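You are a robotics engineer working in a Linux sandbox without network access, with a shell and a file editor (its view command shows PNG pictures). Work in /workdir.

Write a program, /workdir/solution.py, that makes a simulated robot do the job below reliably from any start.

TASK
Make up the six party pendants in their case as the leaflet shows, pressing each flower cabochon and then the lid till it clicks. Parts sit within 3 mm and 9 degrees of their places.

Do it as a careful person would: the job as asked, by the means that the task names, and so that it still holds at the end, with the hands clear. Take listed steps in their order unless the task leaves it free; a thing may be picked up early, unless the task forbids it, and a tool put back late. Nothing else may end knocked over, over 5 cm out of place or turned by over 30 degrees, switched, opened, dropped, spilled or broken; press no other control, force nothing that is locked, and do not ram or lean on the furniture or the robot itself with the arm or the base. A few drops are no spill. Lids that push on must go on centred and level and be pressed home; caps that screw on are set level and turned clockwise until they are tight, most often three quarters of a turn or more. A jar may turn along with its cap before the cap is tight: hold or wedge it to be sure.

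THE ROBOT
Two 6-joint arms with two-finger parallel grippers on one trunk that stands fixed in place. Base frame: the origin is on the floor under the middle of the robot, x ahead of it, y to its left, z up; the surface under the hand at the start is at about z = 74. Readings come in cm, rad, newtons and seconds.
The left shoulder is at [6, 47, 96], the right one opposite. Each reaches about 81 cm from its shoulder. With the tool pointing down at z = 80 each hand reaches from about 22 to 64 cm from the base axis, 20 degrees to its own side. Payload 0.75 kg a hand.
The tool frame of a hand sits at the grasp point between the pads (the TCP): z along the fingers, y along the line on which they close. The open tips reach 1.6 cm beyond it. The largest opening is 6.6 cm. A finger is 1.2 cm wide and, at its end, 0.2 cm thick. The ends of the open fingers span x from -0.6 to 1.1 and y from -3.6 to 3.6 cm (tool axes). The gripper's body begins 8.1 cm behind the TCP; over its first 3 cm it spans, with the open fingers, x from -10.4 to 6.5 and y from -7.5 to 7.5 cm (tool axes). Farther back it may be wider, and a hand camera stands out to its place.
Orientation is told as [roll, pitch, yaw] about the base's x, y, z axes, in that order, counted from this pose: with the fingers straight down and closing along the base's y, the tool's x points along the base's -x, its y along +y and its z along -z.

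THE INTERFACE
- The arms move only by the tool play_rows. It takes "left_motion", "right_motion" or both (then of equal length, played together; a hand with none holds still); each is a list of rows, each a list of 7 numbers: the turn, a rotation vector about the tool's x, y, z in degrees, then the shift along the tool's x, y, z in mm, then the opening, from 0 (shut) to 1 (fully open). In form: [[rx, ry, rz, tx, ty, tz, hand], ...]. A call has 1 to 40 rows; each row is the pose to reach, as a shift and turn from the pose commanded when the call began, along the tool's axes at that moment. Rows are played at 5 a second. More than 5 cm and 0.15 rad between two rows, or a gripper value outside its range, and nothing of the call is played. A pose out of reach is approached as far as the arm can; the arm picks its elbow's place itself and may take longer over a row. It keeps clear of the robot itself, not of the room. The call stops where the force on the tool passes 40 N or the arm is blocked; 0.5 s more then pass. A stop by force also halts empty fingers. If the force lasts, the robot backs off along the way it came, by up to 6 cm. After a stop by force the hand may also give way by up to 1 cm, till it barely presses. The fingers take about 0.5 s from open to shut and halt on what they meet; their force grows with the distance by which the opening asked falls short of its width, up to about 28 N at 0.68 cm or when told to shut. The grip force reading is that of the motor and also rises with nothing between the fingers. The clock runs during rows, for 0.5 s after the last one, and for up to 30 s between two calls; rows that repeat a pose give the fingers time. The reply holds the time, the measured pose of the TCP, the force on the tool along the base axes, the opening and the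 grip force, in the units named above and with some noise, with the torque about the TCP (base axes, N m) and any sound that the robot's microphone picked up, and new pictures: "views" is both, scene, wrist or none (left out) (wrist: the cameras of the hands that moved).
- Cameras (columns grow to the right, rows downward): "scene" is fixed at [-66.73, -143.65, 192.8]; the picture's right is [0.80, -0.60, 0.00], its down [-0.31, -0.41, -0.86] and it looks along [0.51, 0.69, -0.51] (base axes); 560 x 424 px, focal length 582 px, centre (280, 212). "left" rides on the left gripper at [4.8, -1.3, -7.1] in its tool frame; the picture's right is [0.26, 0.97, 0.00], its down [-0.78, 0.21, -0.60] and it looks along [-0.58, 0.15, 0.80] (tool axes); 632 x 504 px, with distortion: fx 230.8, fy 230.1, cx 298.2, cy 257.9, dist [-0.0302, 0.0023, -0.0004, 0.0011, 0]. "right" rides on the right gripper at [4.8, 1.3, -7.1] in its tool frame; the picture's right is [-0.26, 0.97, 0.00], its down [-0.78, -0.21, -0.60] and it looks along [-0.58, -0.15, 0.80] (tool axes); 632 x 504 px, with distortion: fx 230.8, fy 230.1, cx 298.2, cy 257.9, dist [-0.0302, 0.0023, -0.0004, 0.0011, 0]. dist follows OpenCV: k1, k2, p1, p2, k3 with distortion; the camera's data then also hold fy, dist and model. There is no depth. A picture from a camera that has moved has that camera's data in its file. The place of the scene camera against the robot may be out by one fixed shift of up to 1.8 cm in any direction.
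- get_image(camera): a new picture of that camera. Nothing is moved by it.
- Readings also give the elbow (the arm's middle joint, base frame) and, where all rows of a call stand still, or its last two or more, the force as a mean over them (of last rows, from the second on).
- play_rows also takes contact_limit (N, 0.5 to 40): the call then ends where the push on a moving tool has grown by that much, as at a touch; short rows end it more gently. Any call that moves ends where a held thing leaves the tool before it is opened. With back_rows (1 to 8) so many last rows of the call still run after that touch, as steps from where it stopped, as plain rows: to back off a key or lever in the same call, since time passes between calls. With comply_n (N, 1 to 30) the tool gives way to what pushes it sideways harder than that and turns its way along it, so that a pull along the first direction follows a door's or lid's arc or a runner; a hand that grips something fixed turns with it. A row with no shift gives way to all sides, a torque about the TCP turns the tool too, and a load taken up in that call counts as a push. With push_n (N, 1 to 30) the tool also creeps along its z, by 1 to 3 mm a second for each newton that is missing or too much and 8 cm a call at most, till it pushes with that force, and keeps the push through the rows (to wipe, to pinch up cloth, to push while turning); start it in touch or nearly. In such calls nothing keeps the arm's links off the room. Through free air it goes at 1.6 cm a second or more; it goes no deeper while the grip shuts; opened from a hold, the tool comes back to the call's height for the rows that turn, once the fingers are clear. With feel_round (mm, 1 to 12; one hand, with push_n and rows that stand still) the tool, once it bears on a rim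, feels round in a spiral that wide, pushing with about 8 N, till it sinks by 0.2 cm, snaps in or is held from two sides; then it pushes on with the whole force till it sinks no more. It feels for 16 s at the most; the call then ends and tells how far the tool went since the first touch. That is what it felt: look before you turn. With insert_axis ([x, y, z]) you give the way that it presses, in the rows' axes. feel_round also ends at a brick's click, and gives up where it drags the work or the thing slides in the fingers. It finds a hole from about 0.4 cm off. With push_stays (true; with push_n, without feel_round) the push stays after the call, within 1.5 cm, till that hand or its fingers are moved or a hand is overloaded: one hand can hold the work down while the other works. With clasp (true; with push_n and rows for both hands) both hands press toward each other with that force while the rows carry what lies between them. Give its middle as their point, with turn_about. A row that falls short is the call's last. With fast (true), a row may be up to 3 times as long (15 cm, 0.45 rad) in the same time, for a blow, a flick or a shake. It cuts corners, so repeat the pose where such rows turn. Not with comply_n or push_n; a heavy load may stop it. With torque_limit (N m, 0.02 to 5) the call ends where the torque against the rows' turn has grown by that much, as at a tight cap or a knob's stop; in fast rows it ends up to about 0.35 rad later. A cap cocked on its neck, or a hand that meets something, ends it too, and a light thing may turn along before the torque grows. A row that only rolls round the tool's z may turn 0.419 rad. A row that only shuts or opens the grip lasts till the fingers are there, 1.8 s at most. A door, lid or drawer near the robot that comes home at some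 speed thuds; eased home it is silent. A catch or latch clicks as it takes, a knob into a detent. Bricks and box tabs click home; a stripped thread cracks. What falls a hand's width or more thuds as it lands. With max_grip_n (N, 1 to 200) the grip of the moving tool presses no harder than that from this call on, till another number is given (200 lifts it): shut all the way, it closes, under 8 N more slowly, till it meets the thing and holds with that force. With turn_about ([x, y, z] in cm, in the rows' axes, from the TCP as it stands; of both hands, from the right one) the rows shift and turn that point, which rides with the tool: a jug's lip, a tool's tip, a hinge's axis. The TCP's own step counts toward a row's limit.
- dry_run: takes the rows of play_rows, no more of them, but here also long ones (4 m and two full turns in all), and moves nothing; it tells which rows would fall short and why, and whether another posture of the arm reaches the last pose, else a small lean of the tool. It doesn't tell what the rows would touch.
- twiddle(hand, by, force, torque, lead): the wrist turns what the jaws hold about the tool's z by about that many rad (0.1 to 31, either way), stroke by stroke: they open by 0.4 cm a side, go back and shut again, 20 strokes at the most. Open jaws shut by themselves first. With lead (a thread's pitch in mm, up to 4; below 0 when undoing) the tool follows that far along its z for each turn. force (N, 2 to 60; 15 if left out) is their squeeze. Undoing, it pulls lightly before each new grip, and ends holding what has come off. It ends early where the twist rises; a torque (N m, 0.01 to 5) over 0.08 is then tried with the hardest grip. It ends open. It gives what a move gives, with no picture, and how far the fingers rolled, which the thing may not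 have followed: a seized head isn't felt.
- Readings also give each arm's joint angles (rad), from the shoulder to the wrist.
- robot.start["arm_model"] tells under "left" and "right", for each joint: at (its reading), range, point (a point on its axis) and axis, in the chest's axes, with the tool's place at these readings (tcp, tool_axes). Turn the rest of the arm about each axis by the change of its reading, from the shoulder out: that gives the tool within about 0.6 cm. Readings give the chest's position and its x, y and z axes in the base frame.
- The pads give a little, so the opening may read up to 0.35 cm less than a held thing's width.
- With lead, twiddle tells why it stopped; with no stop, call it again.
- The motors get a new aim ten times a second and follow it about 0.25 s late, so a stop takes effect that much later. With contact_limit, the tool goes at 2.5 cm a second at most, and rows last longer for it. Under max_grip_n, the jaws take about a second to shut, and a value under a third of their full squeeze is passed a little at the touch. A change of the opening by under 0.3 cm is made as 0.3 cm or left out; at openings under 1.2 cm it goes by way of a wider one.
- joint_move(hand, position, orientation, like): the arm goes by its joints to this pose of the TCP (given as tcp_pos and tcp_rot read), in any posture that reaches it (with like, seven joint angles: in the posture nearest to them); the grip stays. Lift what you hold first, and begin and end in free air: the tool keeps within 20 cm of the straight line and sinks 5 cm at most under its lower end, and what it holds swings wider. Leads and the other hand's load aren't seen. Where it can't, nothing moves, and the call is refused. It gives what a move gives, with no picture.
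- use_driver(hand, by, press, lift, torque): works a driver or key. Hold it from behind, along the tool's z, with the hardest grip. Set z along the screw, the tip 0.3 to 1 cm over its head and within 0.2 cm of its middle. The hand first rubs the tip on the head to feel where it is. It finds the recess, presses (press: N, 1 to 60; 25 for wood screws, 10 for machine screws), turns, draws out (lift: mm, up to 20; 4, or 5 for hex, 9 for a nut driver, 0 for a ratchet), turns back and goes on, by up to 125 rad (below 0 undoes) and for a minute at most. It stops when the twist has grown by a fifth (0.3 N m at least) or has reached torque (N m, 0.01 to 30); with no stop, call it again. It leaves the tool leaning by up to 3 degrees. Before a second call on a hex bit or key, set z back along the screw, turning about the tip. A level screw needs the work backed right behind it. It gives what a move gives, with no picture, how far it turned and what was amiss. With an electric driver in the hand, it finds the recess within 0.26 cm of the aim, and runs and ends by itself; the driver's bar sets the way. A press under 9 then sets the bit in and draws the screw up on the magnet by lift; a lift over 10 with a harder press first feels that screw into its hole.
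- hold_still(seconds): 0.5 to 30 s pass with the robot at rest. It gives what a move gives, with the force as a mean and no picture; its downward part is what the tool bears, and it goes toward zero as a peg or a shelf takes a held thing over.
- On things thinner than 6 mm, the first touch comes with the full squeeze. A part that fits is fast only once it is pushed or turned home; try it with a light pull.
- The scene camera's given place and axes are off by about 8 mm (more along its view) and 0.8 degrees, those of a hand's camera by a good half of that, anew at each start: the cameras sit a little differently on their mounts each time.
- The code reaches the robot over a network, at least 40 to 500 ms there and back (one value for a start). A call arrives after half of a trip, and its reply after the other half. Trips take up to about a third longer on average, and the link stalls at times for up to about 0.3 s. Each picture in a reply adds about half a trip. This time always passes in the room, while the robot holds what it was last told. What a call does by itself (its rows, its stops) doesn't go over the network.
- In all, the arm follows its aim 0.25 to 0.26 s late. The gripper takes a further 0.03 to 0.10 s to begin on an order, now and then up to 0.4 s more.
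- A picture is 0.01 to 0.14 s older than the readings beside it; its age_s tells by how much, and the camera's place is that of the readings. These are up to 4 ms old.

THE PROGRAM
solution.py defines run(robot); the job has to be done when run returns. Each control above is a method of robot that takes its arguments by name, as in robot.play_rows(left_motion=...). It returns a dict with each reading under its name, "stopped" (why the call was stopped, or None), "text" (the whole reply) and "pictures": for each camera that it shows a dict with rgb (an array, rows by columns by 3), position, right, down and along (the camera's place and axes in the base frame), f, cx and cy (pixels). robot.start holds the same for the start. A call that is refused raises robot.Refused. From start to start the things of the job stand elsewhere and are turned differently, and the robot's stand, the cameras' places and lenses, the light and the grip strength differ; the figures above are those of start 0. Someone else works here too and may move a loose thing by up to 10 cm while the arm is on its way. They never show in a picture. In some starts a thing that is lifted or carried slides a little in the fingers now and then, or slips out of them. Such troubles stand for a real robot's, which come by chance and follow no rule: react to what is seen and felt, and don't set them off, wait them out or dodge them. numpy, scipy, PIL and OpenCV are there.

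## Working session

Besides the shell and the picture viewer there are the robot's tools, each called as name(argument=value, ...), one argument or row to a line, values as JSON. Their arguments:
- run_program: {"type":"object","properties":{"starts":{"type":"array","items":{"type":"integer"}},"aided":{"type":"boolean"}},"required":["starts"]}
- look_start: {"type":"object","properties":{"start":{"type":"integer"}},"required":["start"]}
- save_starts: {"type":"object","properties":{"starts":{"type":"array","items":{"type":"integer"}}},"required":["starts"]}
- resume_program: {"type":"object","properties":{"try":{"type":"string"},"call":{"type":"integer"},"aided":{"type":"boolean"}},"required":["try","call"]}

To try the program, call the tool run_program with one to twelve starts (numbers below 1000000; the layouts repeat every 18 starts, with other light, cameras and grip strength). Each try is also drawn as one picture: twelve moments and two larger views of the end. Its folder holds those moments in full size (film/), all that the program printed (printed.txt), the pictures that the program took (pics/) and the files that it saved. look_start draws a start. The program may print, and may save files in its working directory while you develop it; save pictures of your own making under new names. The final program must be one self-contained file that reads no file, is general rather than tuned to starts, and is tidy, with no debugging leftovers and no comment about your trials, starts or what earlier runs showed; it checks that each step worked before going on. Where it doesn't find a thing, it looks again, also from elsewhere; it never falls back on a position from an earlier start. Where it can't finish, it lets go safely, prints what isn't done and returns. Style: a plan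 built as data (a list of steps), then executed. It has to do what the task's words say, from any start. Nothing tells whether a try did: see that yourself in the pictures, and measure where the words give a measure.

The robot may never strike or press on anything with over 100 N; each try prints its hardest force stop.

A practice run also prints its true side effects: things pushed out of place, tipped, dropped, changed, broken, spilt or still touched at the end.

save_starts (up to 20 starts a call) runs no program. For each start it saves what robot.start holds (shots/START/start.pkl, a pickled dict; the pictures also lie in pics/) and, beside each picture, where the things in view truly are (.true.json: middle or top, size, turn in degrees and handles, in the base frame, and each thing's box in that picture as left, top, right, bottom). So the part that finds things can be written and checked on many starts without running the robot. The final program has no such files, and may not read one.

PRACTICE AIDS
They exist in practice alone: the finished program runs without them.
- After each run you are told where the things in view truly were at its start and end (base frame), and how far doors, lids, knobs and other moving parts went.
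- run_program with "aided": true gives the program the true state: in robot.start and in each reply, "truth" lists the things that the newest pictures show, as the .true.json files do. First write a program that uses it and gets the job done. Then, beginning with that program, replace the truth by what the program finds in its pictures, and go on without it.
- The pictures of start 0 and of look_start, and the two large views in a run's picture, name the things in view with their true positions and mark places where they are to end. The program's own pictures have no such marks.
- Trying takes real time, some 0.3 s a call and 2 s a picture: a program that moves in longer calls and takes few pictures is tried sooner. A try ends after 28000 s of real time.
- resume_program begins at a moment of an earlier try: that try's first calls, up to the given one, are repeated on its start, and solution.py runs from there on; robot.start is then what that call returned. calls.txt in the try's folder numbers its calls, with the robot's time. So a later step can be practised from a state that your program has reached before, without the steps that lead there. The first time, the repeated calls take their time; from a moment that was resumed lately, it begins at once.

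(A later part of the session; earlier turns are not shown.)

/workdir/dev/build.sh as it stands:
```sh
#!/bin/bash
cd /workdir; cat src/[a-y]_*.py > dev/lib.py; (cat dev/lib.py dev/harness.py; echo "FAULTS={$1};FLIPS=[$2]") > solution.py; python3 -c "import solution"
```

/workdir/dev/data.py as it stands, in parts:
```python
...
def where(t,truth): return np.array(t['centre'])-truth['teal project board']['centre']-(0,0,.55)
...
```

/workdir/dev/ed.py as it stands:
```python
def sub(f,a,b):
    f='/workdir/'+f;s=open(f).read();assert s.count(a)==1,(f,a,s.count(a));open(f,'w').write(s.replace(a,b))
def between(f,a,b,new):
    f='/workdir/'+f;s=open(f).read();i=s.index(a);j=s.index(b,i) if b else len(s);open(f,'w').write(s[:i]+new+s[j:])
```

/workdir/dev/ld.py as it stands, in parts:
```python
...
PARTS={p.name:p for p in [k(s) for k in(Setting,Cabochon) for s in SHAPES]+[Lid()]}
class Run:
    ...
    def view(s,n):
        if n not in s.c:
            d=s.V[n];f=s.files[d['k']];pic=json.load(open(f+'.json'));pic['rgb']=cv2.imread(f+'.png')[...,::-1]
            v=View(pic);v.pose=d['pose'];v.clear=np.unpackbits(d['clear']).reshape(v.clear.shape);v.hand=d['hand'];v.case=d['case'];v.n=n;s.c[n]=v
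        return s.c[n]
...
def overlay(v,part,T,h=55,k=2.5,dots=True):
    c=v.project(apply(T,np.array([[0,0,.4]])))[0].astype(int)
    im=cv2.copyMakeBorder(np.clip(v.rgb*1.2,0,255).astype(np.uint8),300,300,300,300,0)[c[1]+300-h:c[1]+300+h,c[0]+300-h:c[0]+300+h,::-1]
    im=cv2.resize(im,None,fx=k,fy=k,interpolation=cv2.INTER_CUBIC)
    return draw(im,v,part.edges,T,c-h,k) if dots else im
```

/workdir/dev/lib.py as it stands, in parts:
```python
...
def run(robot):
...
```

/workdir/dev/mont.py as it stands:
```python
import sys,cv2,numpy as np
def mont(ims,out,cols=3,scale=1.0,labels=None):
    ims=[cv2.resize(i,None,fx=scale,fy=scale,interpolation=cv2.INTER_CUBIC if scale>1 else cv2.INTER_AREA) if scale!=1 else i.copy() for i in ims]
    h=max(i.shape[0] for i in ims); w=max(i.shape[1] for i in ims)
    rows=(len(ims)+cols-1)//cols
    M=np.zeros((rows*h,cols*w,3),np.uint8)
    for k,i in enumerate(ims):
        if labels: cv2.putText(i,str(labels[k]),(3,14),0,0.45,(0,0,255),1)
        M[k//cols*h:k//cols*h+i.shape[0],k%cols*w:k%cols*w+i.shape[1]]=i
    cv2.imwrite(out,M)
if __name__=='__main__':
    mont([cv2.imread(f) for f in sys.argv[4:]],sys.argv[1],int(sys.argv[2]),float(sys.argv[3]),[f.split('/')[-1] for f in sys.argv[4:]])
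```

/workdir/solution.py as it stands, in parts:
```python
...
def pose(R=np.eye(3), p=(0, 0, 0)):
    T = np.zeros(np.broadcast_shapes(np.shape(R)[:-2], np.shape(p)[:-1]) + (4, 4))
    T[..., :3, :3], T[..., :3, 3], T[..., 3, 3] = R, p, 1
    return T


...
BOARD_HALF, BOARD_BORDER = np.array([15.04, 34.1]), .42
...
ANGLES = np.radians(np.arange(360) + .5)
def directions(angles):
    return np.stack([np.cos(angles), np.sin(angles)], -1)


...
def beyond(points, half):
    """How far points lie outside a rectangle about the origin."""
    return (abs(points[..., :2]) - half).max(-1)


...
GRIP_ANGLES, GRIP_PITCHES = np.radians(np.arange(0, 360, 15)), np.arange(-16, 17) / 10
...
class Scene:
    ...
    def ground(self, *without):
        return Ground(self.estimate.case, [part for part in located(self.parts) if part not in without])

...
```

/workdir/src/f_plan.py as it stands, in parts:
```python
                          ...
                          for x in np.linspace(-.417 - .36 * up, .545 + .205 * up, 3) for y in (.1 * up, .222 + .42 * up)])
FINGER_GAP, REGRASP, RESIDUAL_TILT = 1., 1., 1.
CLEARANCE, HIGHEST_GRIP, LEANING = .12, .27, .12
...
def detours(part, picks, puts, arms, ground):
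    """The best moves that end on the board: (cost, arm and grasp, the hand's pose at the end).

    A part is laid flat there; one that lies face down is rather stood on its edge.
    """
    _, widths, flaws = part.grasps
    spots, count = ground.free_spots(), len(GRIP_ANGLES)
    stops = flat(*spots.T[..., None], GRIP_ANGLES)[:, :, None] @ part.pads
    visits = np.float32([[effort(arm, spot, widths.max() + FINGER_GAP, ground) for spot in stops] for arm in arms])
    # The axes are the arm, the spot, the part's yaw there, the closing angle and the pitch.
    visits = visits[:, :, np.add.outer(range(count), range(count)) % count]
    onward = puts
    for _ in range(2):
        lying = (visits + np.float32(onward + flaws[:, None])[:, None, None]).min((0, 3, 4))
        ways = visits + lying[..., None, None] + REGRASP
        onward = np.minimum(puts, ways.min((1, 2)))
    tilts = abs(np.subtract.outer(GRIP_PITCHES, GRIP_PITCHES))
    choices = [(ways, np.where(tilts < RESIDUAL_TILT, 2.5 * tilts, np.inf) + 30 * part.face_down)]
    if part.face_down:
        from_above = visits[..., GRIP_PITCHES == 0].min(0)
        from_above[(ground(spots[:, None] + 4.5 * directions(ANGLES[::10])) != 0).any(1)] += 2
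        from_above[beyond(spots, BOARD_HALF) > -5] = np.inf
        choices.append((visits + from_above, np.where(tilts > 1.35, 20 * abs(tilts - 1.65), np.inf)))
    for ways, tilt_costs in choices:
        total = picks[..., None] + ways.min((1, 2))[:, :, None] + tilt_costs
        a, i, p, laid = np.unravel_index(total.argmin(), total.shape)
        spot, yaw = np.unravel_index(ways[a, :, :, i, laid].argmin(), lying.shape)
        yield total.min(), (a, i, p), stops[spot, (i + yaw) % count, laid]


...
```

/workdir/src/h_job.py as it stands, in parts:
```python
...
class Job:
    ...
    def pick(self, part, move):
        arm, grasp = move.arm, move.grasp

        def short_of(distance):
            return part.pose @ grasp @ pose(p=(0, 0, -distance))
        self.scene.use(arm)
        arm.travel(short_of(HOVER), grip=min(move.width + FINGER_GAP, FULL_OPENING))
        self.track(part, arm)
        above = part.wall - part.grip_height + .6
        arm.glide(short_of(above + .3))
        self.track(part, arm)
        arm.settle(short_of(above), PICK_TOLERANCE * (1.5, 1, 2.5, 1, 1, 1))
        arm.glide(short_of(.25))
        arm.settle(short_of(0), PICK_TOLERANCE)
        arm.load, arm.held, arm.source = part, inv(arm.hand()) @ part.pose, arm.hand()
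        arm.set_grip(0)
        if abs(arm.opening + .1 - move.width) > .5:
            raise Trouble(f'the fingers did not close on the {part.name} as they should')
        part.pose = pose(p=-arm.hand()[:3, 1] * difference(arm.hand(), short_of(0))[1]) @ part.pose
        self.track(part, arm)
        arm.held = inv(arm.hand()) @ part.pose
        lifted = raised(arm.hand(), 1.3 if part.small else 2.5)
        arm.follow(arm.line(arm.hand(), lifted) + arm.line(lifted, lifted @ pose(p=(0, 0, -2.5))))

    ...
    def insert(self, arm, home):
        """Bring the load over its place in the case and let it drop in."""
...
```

```bash
cd /workdir && awk -F'[][]' '$2>=227 && $2<=238 || $2>=248&&$2<=258 || $2>=334&&$2<=343' runs/025_start58/out.txt | grep -v recog | cut -c1-170; grep -E "^(23[4-7]|25[5-8]|34[0-3])\b" runs/025_start58/calls.txt | cut -c1-200; echo; grep -E "PRINT|plan sq" runs/025_start58/out.txt | tail -n +8| cut -c1-170;  echo == 62;  grep -E "PRINT|plan |recog.*\[\('tear|FLIP|flips|END|!!" runs/025_start62/out.txt | cut -c1-180 | head -50
```

```text
[227]    face -0.02
[227]   plan square setting (-12.37 24.57 1.31 y-108 t90) left 90 -1.0 h0.68 stop (-13.09 -3.00 0.53 y-0 t151) ([31.3, 28.0, 76.6], -120.0, 90)
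[230]    m square s [-0.02  0.   -0.04 -0.01  0.01  0.  ] [0.91]
[232]    m square s [-0.01  0.    0.02 -0.    0.    0.  ] [0.95]
[233]    settle True 1 [ 0.09  0.08  0.    0.01 -0.01  0.  ]
[235]    settle True 1 [ 0.07 -0.07  0.06  0.02 -0.01 -0.  ]
[236] PRINT lay the square setting in its recess: the fingers did not close on the square setting as they should
[248]    face -0.12
[248]   plan square setting (-12.65 24.66 1.35 y-12 t90) left 0 -1.0 h0.87 stop (-11.87 21.11 0.53 y30 t151) ([31.0, 28.2, 76.6], -117.0, 90)
[250]    m square s [-0.01  0.02 -0.04  0.01 -0.    0.  ] [0.84]
[252]    m square s [0.   0.01 0.01 0.   0.   0.01] [0.88]
[253]    settle True 1 [ 0.   -0.01  0.02  0.   -0.    0.  ]
[256]    settle True 2 [ 0.03 -0.01  0.02  0.01 -0.01 -0.  ]
[257] PRINT lay the square setting in its recess: the fingers did not close on the square setting as they should
[334]    face -0.11
[334]   plan square setting (-3.99 21.96 1.28 y-137 t90) left 90 -1.0 h0.68 stop (-13.09 -3.00 0.53 y-0 t151) ([39.0, 25.8, 76.6], 135.0, 90)
[336]    m square s [-0.04  0.05 -0.09 -0.    0.01 -0.  ] [0.96]
[338]    m square s [ 0.   -0.01  0.03 -0.   -0.    0.  ] [1.]
[339]    settle True 1 [ 0.05 -0.1   0.09  0.    0.01 -0.  ]
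[341]    settle True 1 [-0.01  0.05 -0.04 -0.   -0.   -0.  ]
[342] PRINT lay the square setting in its recess: the fingers did not close on the square setting as they should
234 549.9 s play_rows
235 550.7 s play_rows
236 552.0 s play_rows
237 553.1 s play_rows
255 587.5 s play_rows
256 588.5 s play_rows
257 589.8 s play_rows
258 590.8 s play_rows
340 751.4 s play_rows
341 752.2 s play_rows
342 753.5 s play_rows
343 754.6 s play_rows

[334]   plan square setting (-3.99 21.96 1.28 y-137 t90) left 90 -1.0 h0.68 stop (-13.09 -3.00 0.53 y-0 t151) ([39.0, 25.8, 76.6], 135.0, 90)
[342] PRINT lay the square setting in its recess: the fingers did not close on the square setting as they should
[888] PRINT Not done (not found: square setting): lay the square setting in its recess; lay the teardrop setting in its recess; lay the hexagon setting in its recess; lay
== 62
[0] flips {'blue cabochon', 'green cabochon', 'teardrop setting', 'triangle setting'}
[134]   recog [ 5.25 26.5 ] [('teardrop', 1.02, '(5.10 26.33 0.87 y45 t178)'), ('oval set', 0.85, 0), ('oval set', 0.31, 75)] ([48.3, 30.3, 75.5], 89.0, 0)
[281]   recog [ 5.25 26.5 ] [('teardrop', 1.06, '(5.15 26.33 0.87 y-110 t175)'), ('oval set', 0.87, 0), ('triangle', 0.67, 174)] ([48.3, 30.3, 75.5], 89.0, 0)
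[395]   recog [ 5.25 26.5 ] [('teardrop', 1.05, '(5.08 26.34 0.80 y13 t178)'), ('oval set', 0.91, 0), ('teardrop', 0.36, 110)] ([48.3, 30.3, 75.5], 89.0, 0)
[502]   recog [ 5.25 26.5 ] [('teardrop', 1.06, '(5.08 26.34 0.84 y-7 t177)'), ('oval set', 0.88, 0), ('triangle', 0.63, 175)] ([48.3, 30.3, 75.5], 89.0, 0)
[616]   recog [ 5.25 26.5 ] [('teardrop', 1.06, '(5.08 26.34 0.80 y-9 t176)'), ('oval set', 0.86, 0), ('teardrop', 0.38, 108)] ([48.3, 30.3, 75.5], 89.0, 0)
[636]   plan round setting (15.19 35.32 -0.48 y-64 t22) left 45 0.4 h0.49 stop (-13.44 -3.14 0.49 y45 t157) ([58.9, 39.2, 75.0], -155.0, 22)
[662]   plan round setting (-13.31 -2.99 0.00 y89 t0) left -45 0.0 h0.33 direct ([30.2, 1.3, 75.5], -1.0, 0)
[690]   plan square setting (12.01 11.68 -0.02 y49 t0) left -90 0.1 h0.37 direct ([55.7, 15.9, 75.5], -41.0, 0)
[760]   recog [ 5.25 26.5 ] [('teardrop', 1.1, '(5.13 26.36 0.76 y151 t179)'), ('oval set', 0.89, 0), ('hexagon ', 0.72, 0)] ([48.3, 30.3, 75.5], 89.0, 0)
[766]   recog [ 5.25 26.5 ] [('teardrop', 1.12, '(5.10 26.37 0.77 y-19 t178)'), ('oval set', 0.87, 0)] ([48.3, 30.3, 75.5], 89.0, 0)
[766]   plan teardrop setting (5.10 26.37 0.77 y-19 t178) left 60 2.3 h0.20 stop (-9.45 20.61 0.63 y105 t134) ([48.3, 30.3, 75.5], 89.0, 0)
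[792]   recog [-9.5  18.25] [('teardrop', 1.09, '(-9.45 18.18 0.75 y-150 t179)'), ('oval set', 0.94, 0), ('hexagon ', 0.7, 0)] ([34.0, 21.8, 75.5], 167.0, 0)
[798]   recog [-9.5  18.25] [('teardrop', 1.12, '(-9.45 18.22 0.80 y127 t176)'), ('oval set', 0.9, 0)] ([34.0, 21.8, 75.5], 167.0, 0)
[798]   plan teardrop setting (-9.45 18.22 0.80 y127 t176) left -105 -2.3 h0.20 stop (-9.21 15.09 0.63 y15 t134) ([34.0, 21.8, 75.5], 167.0, 0)
[828]   recog [-8.5  12.75] [('teardrop', 1.33, '(-8.77 12.14 1.08 y-49 t91)'), ('triangle', 0.98, 91), ('oval set', 0.92, 87)] ([35.2, 15.9, 76.2], 107.0, 89)
[828]   plan teardrop setting (-8.77 12.14 1.08 y-49 t91) left 135 -1.4 h0.76 stop (-13.09 -6.00 0.53 y-0 t151) ([35.2, 15.9, 76.2], 107.0, 89)
[845]    !! left thud None [-3.1, 7.7, 3.9] [-13.15  -6.05   1.59] 3.81
[1307] PRINT Not done (not found: teardrop setting): lay the teardrop setting in its recess; lay the hexagon setting in its recess; lay the oval setting in its recess; lay the tria
[1307] END 2745.4 cpu 713 MB 343
```

```bash
cd /workdir/dev && cat > r10.py <<'EOF'
from ld import *
ims=[];lab=[]
for a in sys.argv[1:]:
    run,*ns=a.split(':');R=Run(run)
    for n in map(int,ns):
        es=[e for e in R.E if e[0]=='measure' and n in e[3]]
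        e=es[-1];ims.append(overlay(R.view(n),PARTS[e[1]],e[4],75,2));lab.append(f'{run[9:]}:{n}')
mont(ims,'/tmp/o.png',min(5,len(ims)),1,lab)
EOF
awk -F'[][]' '$2>=828 && $2<=847' ../runs/025_start62/out.txt | grep -v recog | cut -c1-150; python3 r10.py 025_start58:232:252:338 025_start62:832
```

```text
[828]    face -0.07
[828]   plan teardrop setting (-8.77 12.14 1.08 y-49 t91) left 135 -1.4 h0.76 stop (-13.09 -6.00 0.53 y-0 t151) ([35.2, 15.9, 76.2], 107.0, 89)
[831]    m teardrop [-0.    0.    0.05  0.01  0.    0.  ] [0.95]
[833]    m teardrop [ 0.   -0.01  0.02 -0.   -0.   -0.  ] [0.98]
[834]    settle True 1 [-0.08  0.06  0.03 -0.    0.    0.  ]
[837]    settle True 2 [-0.03  0.04  0.02 -0.01 -0.02 -0.  ]
[839]    m teardrop [-0.   -0.01  0.03  0.01  0.01  0.  ] [0.95]
[840]   picked 2.79 2.99 [-0.02 -0.02 -0.   -0.    0.02 -0.01]
[842]    still teardrop  [0.76]
[844]    settle True 1 [ 0.06  0.1  -0.01 -0.    0.02 -0.01]
[844]   release ([29.9, -2.4, 76.4], 64.0, 126)
[845]    !! left thud None [-3.1, 7.7, 3.9] [-13.15  -6.05   1.59] 3.81Traceback (most recent call last):
  File "/workdir/dev/r10.py", line 7, in <module>
    e=es[-1];ims.append(overlay(R.view(n),PARTS[e[1]],e[4],75,2));lab.append(f'{run[9:]}:{n}')
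      ~~^^^^
IndexError: list index out of range
```

View /tmp/o.png

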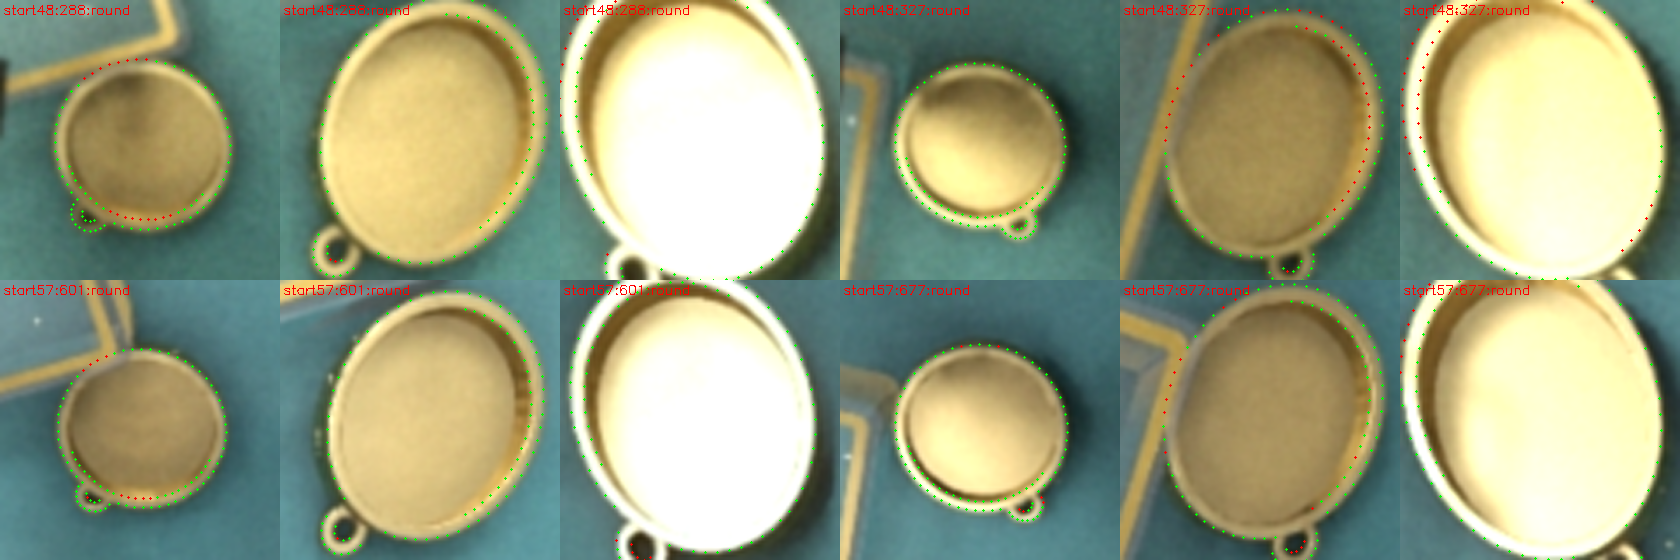

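```bash
cd /workdir/dev && python3 r10.py 025_start58:232:252:338 025_start62:833
```

```text
(no output)
```

View /tmp/o.png

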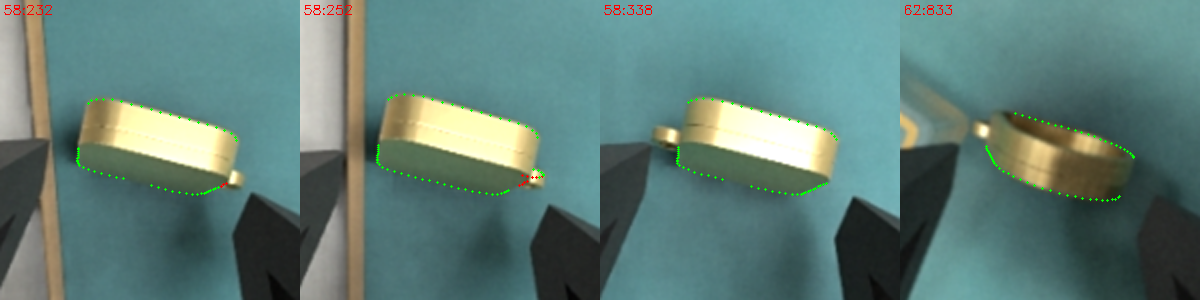

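```bash
cd /workdir && cat > /tmp/e.py <<'EOF'
import sys; sys.path.insert(0,'/workdir/dev')
from ed import *
between('src/f_plan.py',"    tilts = abs(np.subtract.outer","    for ways, tilt_costs in choices:","""    # What is let go at a tilt may topple or roll, and so wants room around it.
    cramped = (ground(spots[:, None] + 4.5 * directions(ANGLES[::10])) != 0).any(1)
    risks = (2 * cramped + 4 * (beyond(spots, BOARD_HALF) > -5))[:, None, None, None].astype(np.float32)
    tilts = abs(np.subtract.outer(GRIP_PITCHES, GRIP_PITCHES))
    choices = [(ways + risk, np.where(tilts < most, 2.5 * tilts, np.inf) + 30 * part.face_down)
               for risk, most in ((0, SAFE_TILT), (risks, LARGEST_TILT))]
    if part.face_down:
        from_above = visits[..., GRIP_PITCHES == 0].min(0)
        choices.append((visits + from_above + risks, np.where(tilts > 1.35, 20 * abs(tilts - 1.65), np.inf)))
""")
sub('src/f_plan.py',"FINGER_GAP, REGRASP, RESIDUAL_TILT = 1., 1., 1.","FINGER_GAP, REGRASP, SAFE_TILT, LARGEST_TILT = 1., 1., .45, 1.")
sub('src/h_job.py',"""        if abs(arm.opening + .1 - move.width) > .5:
""","""        on_edge = abs(part.pose[2, 2]) < .5  # Then a finger may have closed on the loop.
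        if not -.6 < arm.opening - move.width < .4 + .4 * on_edge:
""")
EOF
python3 /tmp/e.py && dev/build.sh && rm -rf runs/025*/pics runs/025*/film; cat dev/r6.py | head -30; tail -1 solution.py
```

```text
from p6 import *
import time
for run in ('023_start37','023_start52','023_start41'):
  for name in PARTS:
    if name=='lid': continue
    R,est,arms,part,g=situation(run,name);part.pose=raised(part.pose,part.dome)@part.turned_over;part.dislike[:]=0
    try: m=plan_move(part,raised(est.case@part.shape.recess,.7+.33*('cab' in name)),arms,g)
    except Trouble as t: print(t);continue
    E=m.stop@inv(m.grasp);H=part.pose@m.grasp
    print(run,name[:8],part.pose[:3,3],'%.0f'%np.degrees(tilt_of(part.pose)),m.arm.side,'pick pitch %.2f lay %.2f'%(np.arcsin(H[2,0]),np.arcsin(m.stop[2,0])),m.stop[:2,3],'end tilt %.0f'%np.degrees(tilt_of(E)),'room %.2f %.2f'%(m.arm.room(H),m.arm.room(m.stop)))
FAULTS={};FLIPS=[]
```

```bash
cd /workdir/dev && timeout 500 /usr/bin/time -v python3 r6.py 2>&1 | grep -vE "^\s+(Average|Major|Minor|Vol|Invol|Swaps|File|Socket|Signals|Page|Exit|System|Percent|Command)" | tail -16 | cut -c1-160
```

```text
timeout: failed to run command ‘/usr/bin/time’: No such file or directory
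```

```bash
cd /workdir/dev && timeout 560 python3 r6.py 2>&1 | awk 'NR%3==1' | cut -c1-140
```

```text
023_start37 round se [-9.3  25.53  0.82] 180 left pick pitch -0.80 lay 0.80 [-9.65 23.61] end tilt 88 room 0.30 0.62
023_start37 hexagon  [15.84  2.35  0.39] 148 left pick pitch -0.56 lay 0.50 [-9.77 24.13] end tilt 88 room 0.16 0.51
023_start37 red cabo [  5.6  -29.24   1.14] 180 right pick pitch -0.80 lay 0.80 [ -3.19 -26.6 ] end tilt 88 room 0.35 0.37
023_start37 pink cab [ 11.58 -11.03   1.11] 180 right pick pitch -0.80 lay 0.80 [ -3.51 -26.64] end tilt 88 room 0.16 0.43
023_start52 round se [-16.15  14.01   0.29] 152 left pick pitch 0.50 lay -0.70 [-2.13 20.7 ] end tilt 88 room 0.49 0.34
023_start52 hexagon  [-0.82 31.35  0.81] 180 left pick pitch -0.80 lay 0.80 [-2.05 20.6 ] end tilt 88 room 0.48 0.39
023_start52 red cabo [  5.42 -32.54   1.09] 180 right pick pitch -0.80 lay 0.80 [ -9.19 -27.21] end tilt 88 room 0.38 0.50
023_start52 pink cab [-14.79 -16.53   1.15] 180 right pick pitch -0.80 lay 0.80 [ -9.44 -26.6 ] end tilt 88 room 0.29 0.35
023_start41 round se [-13.9   10.26   0.76] 180 left pick pitch -0.80 lay 0.80 [-9.2 24.2] end tilt 88 room 0.48 0.45
023_start41 hexagon  [-14.29  -0.05   0.81] 180 left pick pitch -0.79 lay 0.80 [-9.2 24.2] end tilt 88 room 0.39 0.46
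023_start41 red cabo [  8.65 -37.61  -0.  ] 180 right pick pitch -0.80 lay 0.80 [ -9.55 -23.59] end tilt 88 room 0.37 0.41
023_start41 pink cab [  6.7  -22.16   1.09] 180 right pick pitch -0.80 lay 0.80 [ -9.14 -24.  ] end tilt 88 room 0.18 0.37
```

run_program(
  starts=[108,111,112,114,120,123],
)

```text
start 108: the program ran to its end; ended at 1528 s after 856 calls; force stops 1, the hardest at 40 N; side effects: none; picture: runs/026_start108/film.png
truly, at the start (base frame, cm): round pendant setting middle [54.1, 37.0, 75.5], turned 122.0 degrees; square pendant setting middle [56.2, 11.7, 75.5], turned 45.0 degrees; teardrop pendant setting middle [26.8, 31.7, 74.4], turned -157.0 degrees; hexagon pendant setting middle [54.3, 25.7, 75.5], turned 94.0 degrees; oval pendant setting middle [27.5, 18.5, 75.1], turned 72.0 degrees; triangle pendant setting middle [46.7, 29.8, 75.5], turned -78.0 degrees; red flower cabochon middle [37.2, -28.0, 75.7], turned 127.0 degrees; yellow flower cabochon middle [43.5, -25.7, 75.7], turned 31.0 degrees; blue flower cabochon middle [59.1, -12.0, 75.3], turned 71.0 degrees; pink flower cabochon middle [56.7, -23.1, 75.7], turned 108.0 degrees; purple flower cabochon middle [32.4, -29.8, 75.7], turned 88.0 degrees; green flower cabochon middle [30.3, 4.3, 75.7], turned 89.0 degrees; clear pendant case lid middle [36.0, 4.0, 76.2], turned -90.0 degrees; teal project board middle [43.5, 4.0, 74.5], turned -90.0 degrees; long pendant case middle [47.0, 4.0, 75.8], turned -90.0 degrees
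truly, at the end (base frame, cm): round pendant setting middle [46.6, 18.1, 76.3], turned -90.0 degrees; square pendant setting middle [46.6, 12.5, 76.3], turned -90.0 degrees; teardrop pendant setting middle [46.7, 7.0, 76.3], turned -89.0 degrees; hexagon pendant setting middle [46.7, 1.3, 76.3], turned -91.0 degrees; oval pendant setting middle [46.6, -4.3, 76.3], turned -88.0 degrees; triangle pendant setting middle [46.6, -9.9, 76.3], turned -91.0 degrees; red flower cabochon middle [46.3, 18.1, 76.8], turned -153.0 degrees; yellow flower cabochon middle [46.3, 12.5, 76.8], turned -2.0 degrees; blue flower cabochon middle [46.4, 6.9, 76.8], turned -91.0 degrees; pink flower cabochon middle [46.4, 1.3, 76.8], turned 29.0 degrees; purple flower cabochon middle [46.3, -4.4, 76.8], turned -88.0 degrees; green flower cabochon middle [45.9, -9.6, 76.8], turned 30.0 degrees; clear pendant case lid middle [46.6, 4.1, 76.8], turned -90.0 degrees
All six pendants are made up and the case is shut.

start 111: the program ran to its end; ended at 1721 s after 966 calls; force stops 0; side effects: none; picture: runs/026_start111/film.png
truly, at the start (base frame, cm): round pendant setting middle [59.2, 14.9, 75.2], turned 71.0 degrees; square pendant setting middle [37.1, 38.1, 75.5], turned -4.0 degrees; teardrop pendant setting middle [59.1, 28.4, 75.2], turned 117.0 degrees; hexagon pendant setting middle [29.4, 22.2, 75.5], turned -74.0 degrees; oval pendant setting middle [28.5, 15.8, 75.5], turned 105.0 degrees; triangle pendant setting middle [49.4, 29.8, 75.5], turned -148.0 degrees; red flower cabochon middle [37.7, -34.8, 74.6], turned 70.0 degrees; yellow flower cabochon middle [51.5, -29.5, 75.7], turned -180.0 degrees; blue flower cabochon middle [57.0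, -7.2, 75.7], turned 60.0 degrees; pink flower cabochon middle [56.8, -14.6, 75.7], turned -78.0 degrees; purple flower cabochon middle [49.4, -20.2, 75.7], turned 112.0 degrees; green flower cabochon middle [55.3, 7.4, 75.7], turned -10.0 degrees; clear pendant case lid middle [36.0, 4.0, 76.2], turned -90.0 degrees; teal project board middle [43.5, 4.0, 74.5], turned -90.0 degrees; long pendant case middle [47.0, 4.0, 75.8], turned -90.0 degrees
truly, at the end (base frame, cm): round pendant setting middle [46.7, 18.1, 76.3], turned -90.0 degrees; square pendant setting middle [46.8, 12.4, 76.3], turned -90.0 degrees; teardrop pendant setting middle [46.8, 6.9, 76.3], turned -91.0 degrees; hexagon pendant setting middle [46.8, 1.2, 76.3], turned -90.0 degrees; oval pendant setting middle [46.8, -4.4, 76.3], turned -91.0 degrees; triangle pendant setting middle [46.8, -10.0, 76.3], turned -90.0 degrees; red flower cabochon middle [46.4, 18.1, 76.8], turned 67.0 degrees; yellow flower cabochon middle [46.5, 12.4, 76.8], turned -90.0 degrees; blue flower cabochon middle [46.5, 6.9, 76.8], turned -90.0 degrees; pink flower cabochon middle [46.5, 1.2, 76.8], turned -91.0 degrees; purple flower cabochon middle [46.5, -4.4, 76.8], turned -93.0 degrees; green flower cabochon middle [46.0, -10.3, 76.8], turned 150.0 degrees; clear pendant case lid middle [46.8, 4.0, 76.8], turned -90.0 degrees
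All six pendants are made up and the case is shut.

start 112: the program ran to its end; ended at 1572 s after 974 calls; force stops 0; side effects: none; picture: runs/026_start112/film.png
truly, at the start (base frame, cm): round pendant setting middle [56.5, 14.5, 75.5], turned 5.0 degrees; square pendant setting middle [33.2, 25.2, 75.5], turned 107.0 degrees; teardrop pendant setting middle [28.7, 16.8, 75.5], turned 166.0 degrees; hexagon pendant setting middle [44.8, 36.5, 75.5], turned 164.0 degrees; oval pendant setting middle [26.1, 5.8, 74.4], turned 176.0 degrees; triangle pendant setting middle [51.5, 34.2, 75.5], turned 19.0 degrees; red flower cabochon middle [32.3, -29.7, 75.7], turned -167.0 degrees; yellow flower cabochon middle [31.2, -34.5, 74.6], turned 179.0 degrees; blue flower cabochon middle [28.7, -19.1, 75.7], turned -6.0 degrees; pink flower cabochon middle [55.2, -14.6, 75.7], turned -62.0 degrees; purple flower cabochon middle [45.3, -30.7, 75.3], turned -165.0 degrees; green flower cabochon middle [58.8, -24.8, 75.6], turned 116.0 degrees; clear pendant case lid middle [36.0, 4.0, 76.2], turned -90.0 degrees; teal project board middle [43.5, 4.0, 74.5], turned -90.0 degrees; long pendant case middle [47.0, 4.0, 75.8], turned -90.0 degrees
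truly, at the end (base frame, cm): round pendant setting middle [46.8, 18.0, 76.3], turned -90.0 degrees; square pendant setting middle [46.8, 12.5, 76.3], turned -91.0 degrees; teardrop pendant setting middle [46.8, 6.9, 76.3], turned -90.0 degrees; hexagon pendant setting middle [46.8, 1.2, 76.3], turned -90.0 degrees; oval pendant setting middle [46.8, -4.4, 76.3], turned -90.0 degrees; triangle pendant setting middle [46.8, -10.0, 76.3], turned -90.0 degrees; red flower cabochon middle [46.5, 18.0, 76.8], turned 97.0 degrees; yellow flower cabochon middle [46.5, 12.5, 76.8], turned 177.0 degrees; blue flower cabochon middle [46.5, 6.9, 76.8], turned -87.0 degrees; pink flower cabochon middle [46.5, 1.2, 76.8], turned -32.0 degrees; purple flower cabochon middle [46.5, -4.4, 76.8], turned -90.0 degrees; green flower cabochon middle [46.5, -10.0, 76.8], turned -89.0 degrees; clear pendant case lid middle [46.9, 4.0, 76.8], turned -90.0 degrees
All six pendants are made up and the case is shut.

start 114: the program ran to its end; ended at 1487 s after 876 calls; force stops 0; side effects: none; picture: runs/026_start114/film.png
truly, at the start (base frame, cm): round pendant setting middle [29.1, 19.4, 75.5], turned -133.0 degrees; square pendant setting middle [56.9, 10.4, 75.5], turned 41.0 degrees; teardrop pendant setting middle [29.0, -3.5, 75.5], turned 173.0 degrees; hexagon pendant setting middle [48.6, 31.7, 75.5], turned -35.0 degrees; oval pendant setting middle [31.8, 30.3, 75.5], turned 62.0 degrees; triangle pendant setting middle [56.2, 19.0, 75.5], turned 123.0 degrees; red flower cabochon middle [47.4, -20.1, 75.7], turned -80.0 degrees; yellow flower cabochon middle [41.4, -30.8, 75.3], turned 47.0 degrees; blue flower cabochon middle [58.1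, -6.4, 75.7], turned 105.0 degrees; pink flower cabochon middle [27.8, -10.2, 75.2], turned -175.0 degrees; purple flower cabochon middle [46.4, -29.6, 75.7], turned 123.0 degrees; green flower cabochon middle [52.9, -4.9, 75.7], turned -90.0 degrees; clear pendant case lid middle [36.0, 4.0, 76.2], turned -90.0 degrees; teal project board middle [43.5, 4.0, 74.5], turned -90.0 degrees; long pendant case middle [47.0, 4.0, 75.8], turned -90.0 degrees
truly, at the end (base frame, cm): round pendant setting middle [46.7, 18.2, 76.3], turned -90.0 degrees; square pendant setting middle [46.7, 12.6, 76.3], turned -91.0 degrees; teardrop pendant setting middle [46.8, 7.0, 76.3], turned -91.0 degrees; hexagon pendant setting middle [46.7, 1.3, 76.3], turned -89.0 degrees; oval pendant setting middle [46.7, -4.3, 76.3], turned -91.0 degrees; triangle pendant setting middle [46.8, -9.9, 76.3], turned -90.0 degrees; red flower cabochon middle [46.4, 18.2, 76.8], turned 136.0 degrees; yellow flower cabochon middle [46.4, 12.6, 76.8], turned -3.0 degrees; blue flower cabochon middle [46.5, 7.0, 76.8], turned -88.0 degrees; pink flower cabochon middle [46.4, 1.3, 76.8], turned 151.0 degrees; purple flower cabochon middle [46.4, -4.3, 76.8], turned -88.0 degrees; green flower cabochon middle [46.5, -9.9, 76.8], turned -91.0 degrees; clear pendant case lid middle [46.8, 4.2, 76.8], turned -90.0 degrees
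All six pendants are made up and the case is shut.

start 120: the program ran to its end; ended at 1428 s after 838 calls; force stops 0; side effects: none; picture: runs/026_start120/film.png
truly, at the start (base frame, cm): round pendant setting middle [52.0, 37.1, 75.5], turned -92.0 degrees; square pendant setting middle [56.9, 12.2, 75.5], turned -22.0 degrees; teardrop pendant setting middle [44.3, 40.2, 74.4], turned -64.0 degrees; hexagon pendant setting middle [56.9, 3.8, 75.5], turned -177.0 degrees; oval pendant setting middle [39.7, 29.7, 75.5], turned -45.0 degrees; triangle pendant setting middle [27.7, 26.4, 75.2], turned -167.0 degrees; red flower cabochon middle [38.0, -34.8, 74.6], turned 12.0 degrees; yellow flower cabochon middle [30.1, -28.7, 75.7], turned 145.0 degrees; blue flower cabochon middle [32.8, -18.6, 75.7], turned 124.0 degrees; pink flower cabochon middle [53.4, -12.2, 75.7], turned -52.0 degrees; purple flower cabochon middle [47.3, -33.6, 74.6], turned 69.0 degrees; green flower cabochon middle [57.0, -25.0, 75.7], turned 105.0 degrees; clear pendant case lid middle [36.0, 4.0, 76.2], turned -90.0 degrees; teal project board middle [43.5, 4.0, 74.5], turned -90.0 degrees; long pendant case middle [47.0, 4.0, 75.8], turned -90.0 degrees
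truly, at the end (base frame, cm): round pendant setting middle [46.8, 18.1, 76.3], turned -91.0 degrees; square pendant setting middle [46.8, 12.5, 76.3], turned -90.0 degrees; teardrop pendant setting middle [46.8, 6.9, 76.3], turned -89.0 degrees; hexagon pendant setting middle [46.8, 1.2, 76.3], turned -91.0 degrees; oval pendant setting middle [46.9, -4.3, 76.3], turned -91.0 degrees; triangle pendant setting middle [46.9, -10.0, 76.3], turned -91.0 degrees; red flower cabochon middle [46.5, 18.2, 76.8], turned -117.0 degrees; yellow flower cabochon middle [46.5, 12.5, 76.8], turned -90.0 degrees; blue flower cabochon middle [46.5, 7.0, 76.8], turned -88.0 degrees; pink flower cabochon middle [46.5, 1.2, 76.8], turned -32.0 degrees; purple flower cabochon middle [46.6, -4.3, 76.8], turned -91.0 degrees; green flower cabochon middle [46.1, -9.7, 76.8], turned 29.0 degrees; clear pendant case lid middle [46.9, 4.1, 76.8], turned -90.0 degrees
All six pendants are made up and the case is shut.

start 123: the program ran to its end; ended at 1337 s after 815 calls; force stops 0; side effects: none; picture: runs/026_start123/film.png
truly, at the start (base frame, cm): round pendant setting middle [46.4, 37.4, 75.5], turned -110.0 degrees; square pendant setting middle [37.7, 34.8, 75.5], turned -83.0 degrees; teardrop pendant setting middle [53.3, 26.2, 75.5], turned 21.0 degrees; hexagon pendant setting middle [56.2, 8.9, 75.5], turned 141.0 degrees; oval pendant setting middle [59.8, 26.4, 75.0], turned 43.0 degrees; triangle pendant setting middle [33.7, 26.7, 75.5], turned -83.0 degrees; red flower cabochon middle [37.5, -34.1, 74.6], turned 169.0 degrees; yellow flower cabochon middle [50.9, -34.1, 74.6], turned -78.0 degrees; blue flower cabochon middle [56.0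, 0.2, 75.7], turned 106.0 degrees; pink flower cabochon middle [28.0, -11.0, 75.4], turned 95.0 degrees; purple flower cabochon middle [30.6, -19.3, 75.7], turned 62.0 degrees; green flower cabochon middle [56.2, -8.5, 75.7], turned 57.0 degrees; clear pendant case lid middle [36.0, 4.0, 76.2], turned -90.0 degrees; teal project board middle [43.5, 4.0, 74.5], turned -90.0 degrees; long pendant case middle [47.0, 4.0, 75.8], turned -90.0 degrees
truly, at the end (base frame, cm): square pendant setting middle [46.7, 12.5, 76.3], turned -92.0 degrees; teardrop pendant setting middle [46.8, 6.8, 76.3], turned -91.0 degrees; hexagon pendant setting middle [46.7, 1.3, 76.3], turned -90.0 degrees; oval pendant setting middle [46.7, -4.4, 76.3], turned -90.0 degrees; triangle pendant setting middle [46.7, -10.0, 76.3], turned -91.0 degrees; red flower cabochon middle [46.4, 18.1, 76.8], turned -7.0 degrees; yellow flower cabochon middle [46.4, 12.5, 76.8], turned 88.0 degrees; blue flower cabochon middle [46.5, 6.8, 76.8], turned -91.0 degrees; pink flower cabochon middle [46.4, 1.2, 76.8], turned -150.0 degrees; purple flower cabochon middle [46.4, -4.4, 76.8], turned -88.0 degrees; green flower cabochon middle [45.9, -9.7, 76.8], turned 30.0 degrees; clear pendant case lid middle [46.8, 4.1, 76.8], turned -90.0 degrees
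All six pendants are made up and the case is shut.
```

```bash
cd /workdir; for r in runs/026*; do echo == $r; grep -E "PRINT|END|settle False|!!.*(force|reach|thud)|reg .* False" $r/out.txt | cut -c1-190; done; ls runs/026_start108/film; ls /workdir /tmp/*.png | head -40
```

```text
== runs/026_start108
[724]    !! right snap stopped in row 2 (right hand): the force on the tool passed its limit at 40 N (the readings are from after the stop); the commanded pose is now the measured one [-6.9,
[856] PRINT All six pendants are made up and the case is shut.
[856] END 1527.9 cpu 102 MB 322
== runs/026_start111
[265]    reg left False (np.True_, 2, array([29]), array([28])) (3.46 0.06 0.00 y-0 t0)
[338] PRINT lay the hexagon setting in its recess: the hexagon setting did not drop into its place
[966] PRINT All six pendants are made up and the case is shut.
[966] END 1720.8 cpu 138 MB 354
== runs/026_start112
[170]    reg left False (np.True_, 2, array([57]), array([57])) (3.50 0.06 0.00 y-0 t0)
[173]    reg left False (np.True_, 2, array([31]), array([31])) (3.50 0.06 0.00 y-0 t0)
[203]    reg left False (np.True_, 2, array([67]), array([58])) (3.51 0.04 0.00 y-0 t0)
[219]    reg left False (np.True_, 2, array([17]), array([16])) (-0.52 -0.55 0.00 y0 t0)
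[751] PRINT put the green cabochon on: the green cabochon is not seen in the hand
[826] PRINT put the green cabochon on: the green cabochon does not come to rest over its place
[858] PRINT put the green cabochon on: the green cabochon is not seen in the hand
[974] PRINT All six pendants are made up and the case is shut.
[974] END 1571.8 cpu 121 MB 350
== runs/026_start114
[211]    reg left False (np.True_, 2, array([60]), array([58])) (3.50 0.04 0.00 y-0 t0)
[213]    reg left False (np.True_, 2, array([62]), array([62])) (3.50 0.04 0.00 y-0 t0)
[242]    reg left False (np.True_, 2, array([68]), array([68])) (3.51 0.02 0.00 y0 t0)
[876] PRINT All six pendants are made up and the case is shut.
[876] END 1487.2 cpu 113 MB 350
== runs/026_start120
[838] PRINT All six pendants are made up and the case is shut.
[838] END 1428.3 cpu 110 MB 360
== runs/026_start123
[213]    reg left False (np.True_, 2, array([63]), array([63])) (3.51 0.04 0.00 y0 t0)
[396]    reg right False (np.True_, 2, array([57]), array([54])) (3.51 0.02 0.00 y0 t0)
[815] PRINT All six pendants are made up and the case is shut.
[815] END 1336.7 cpu 104 MB 319
00_0s.png
01_51s.png
02_91s.png
03_156s.png
04_251s.png
05_356s.png
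06_555s.png
07_724s.png
08_894s.png
09_1102s.png
10_1287s.png
11_1528s.png
/tmp/o.png
/tmp/o1.png

/workdir:
dev
pics
runs
shots
solution.py
src
start0
```

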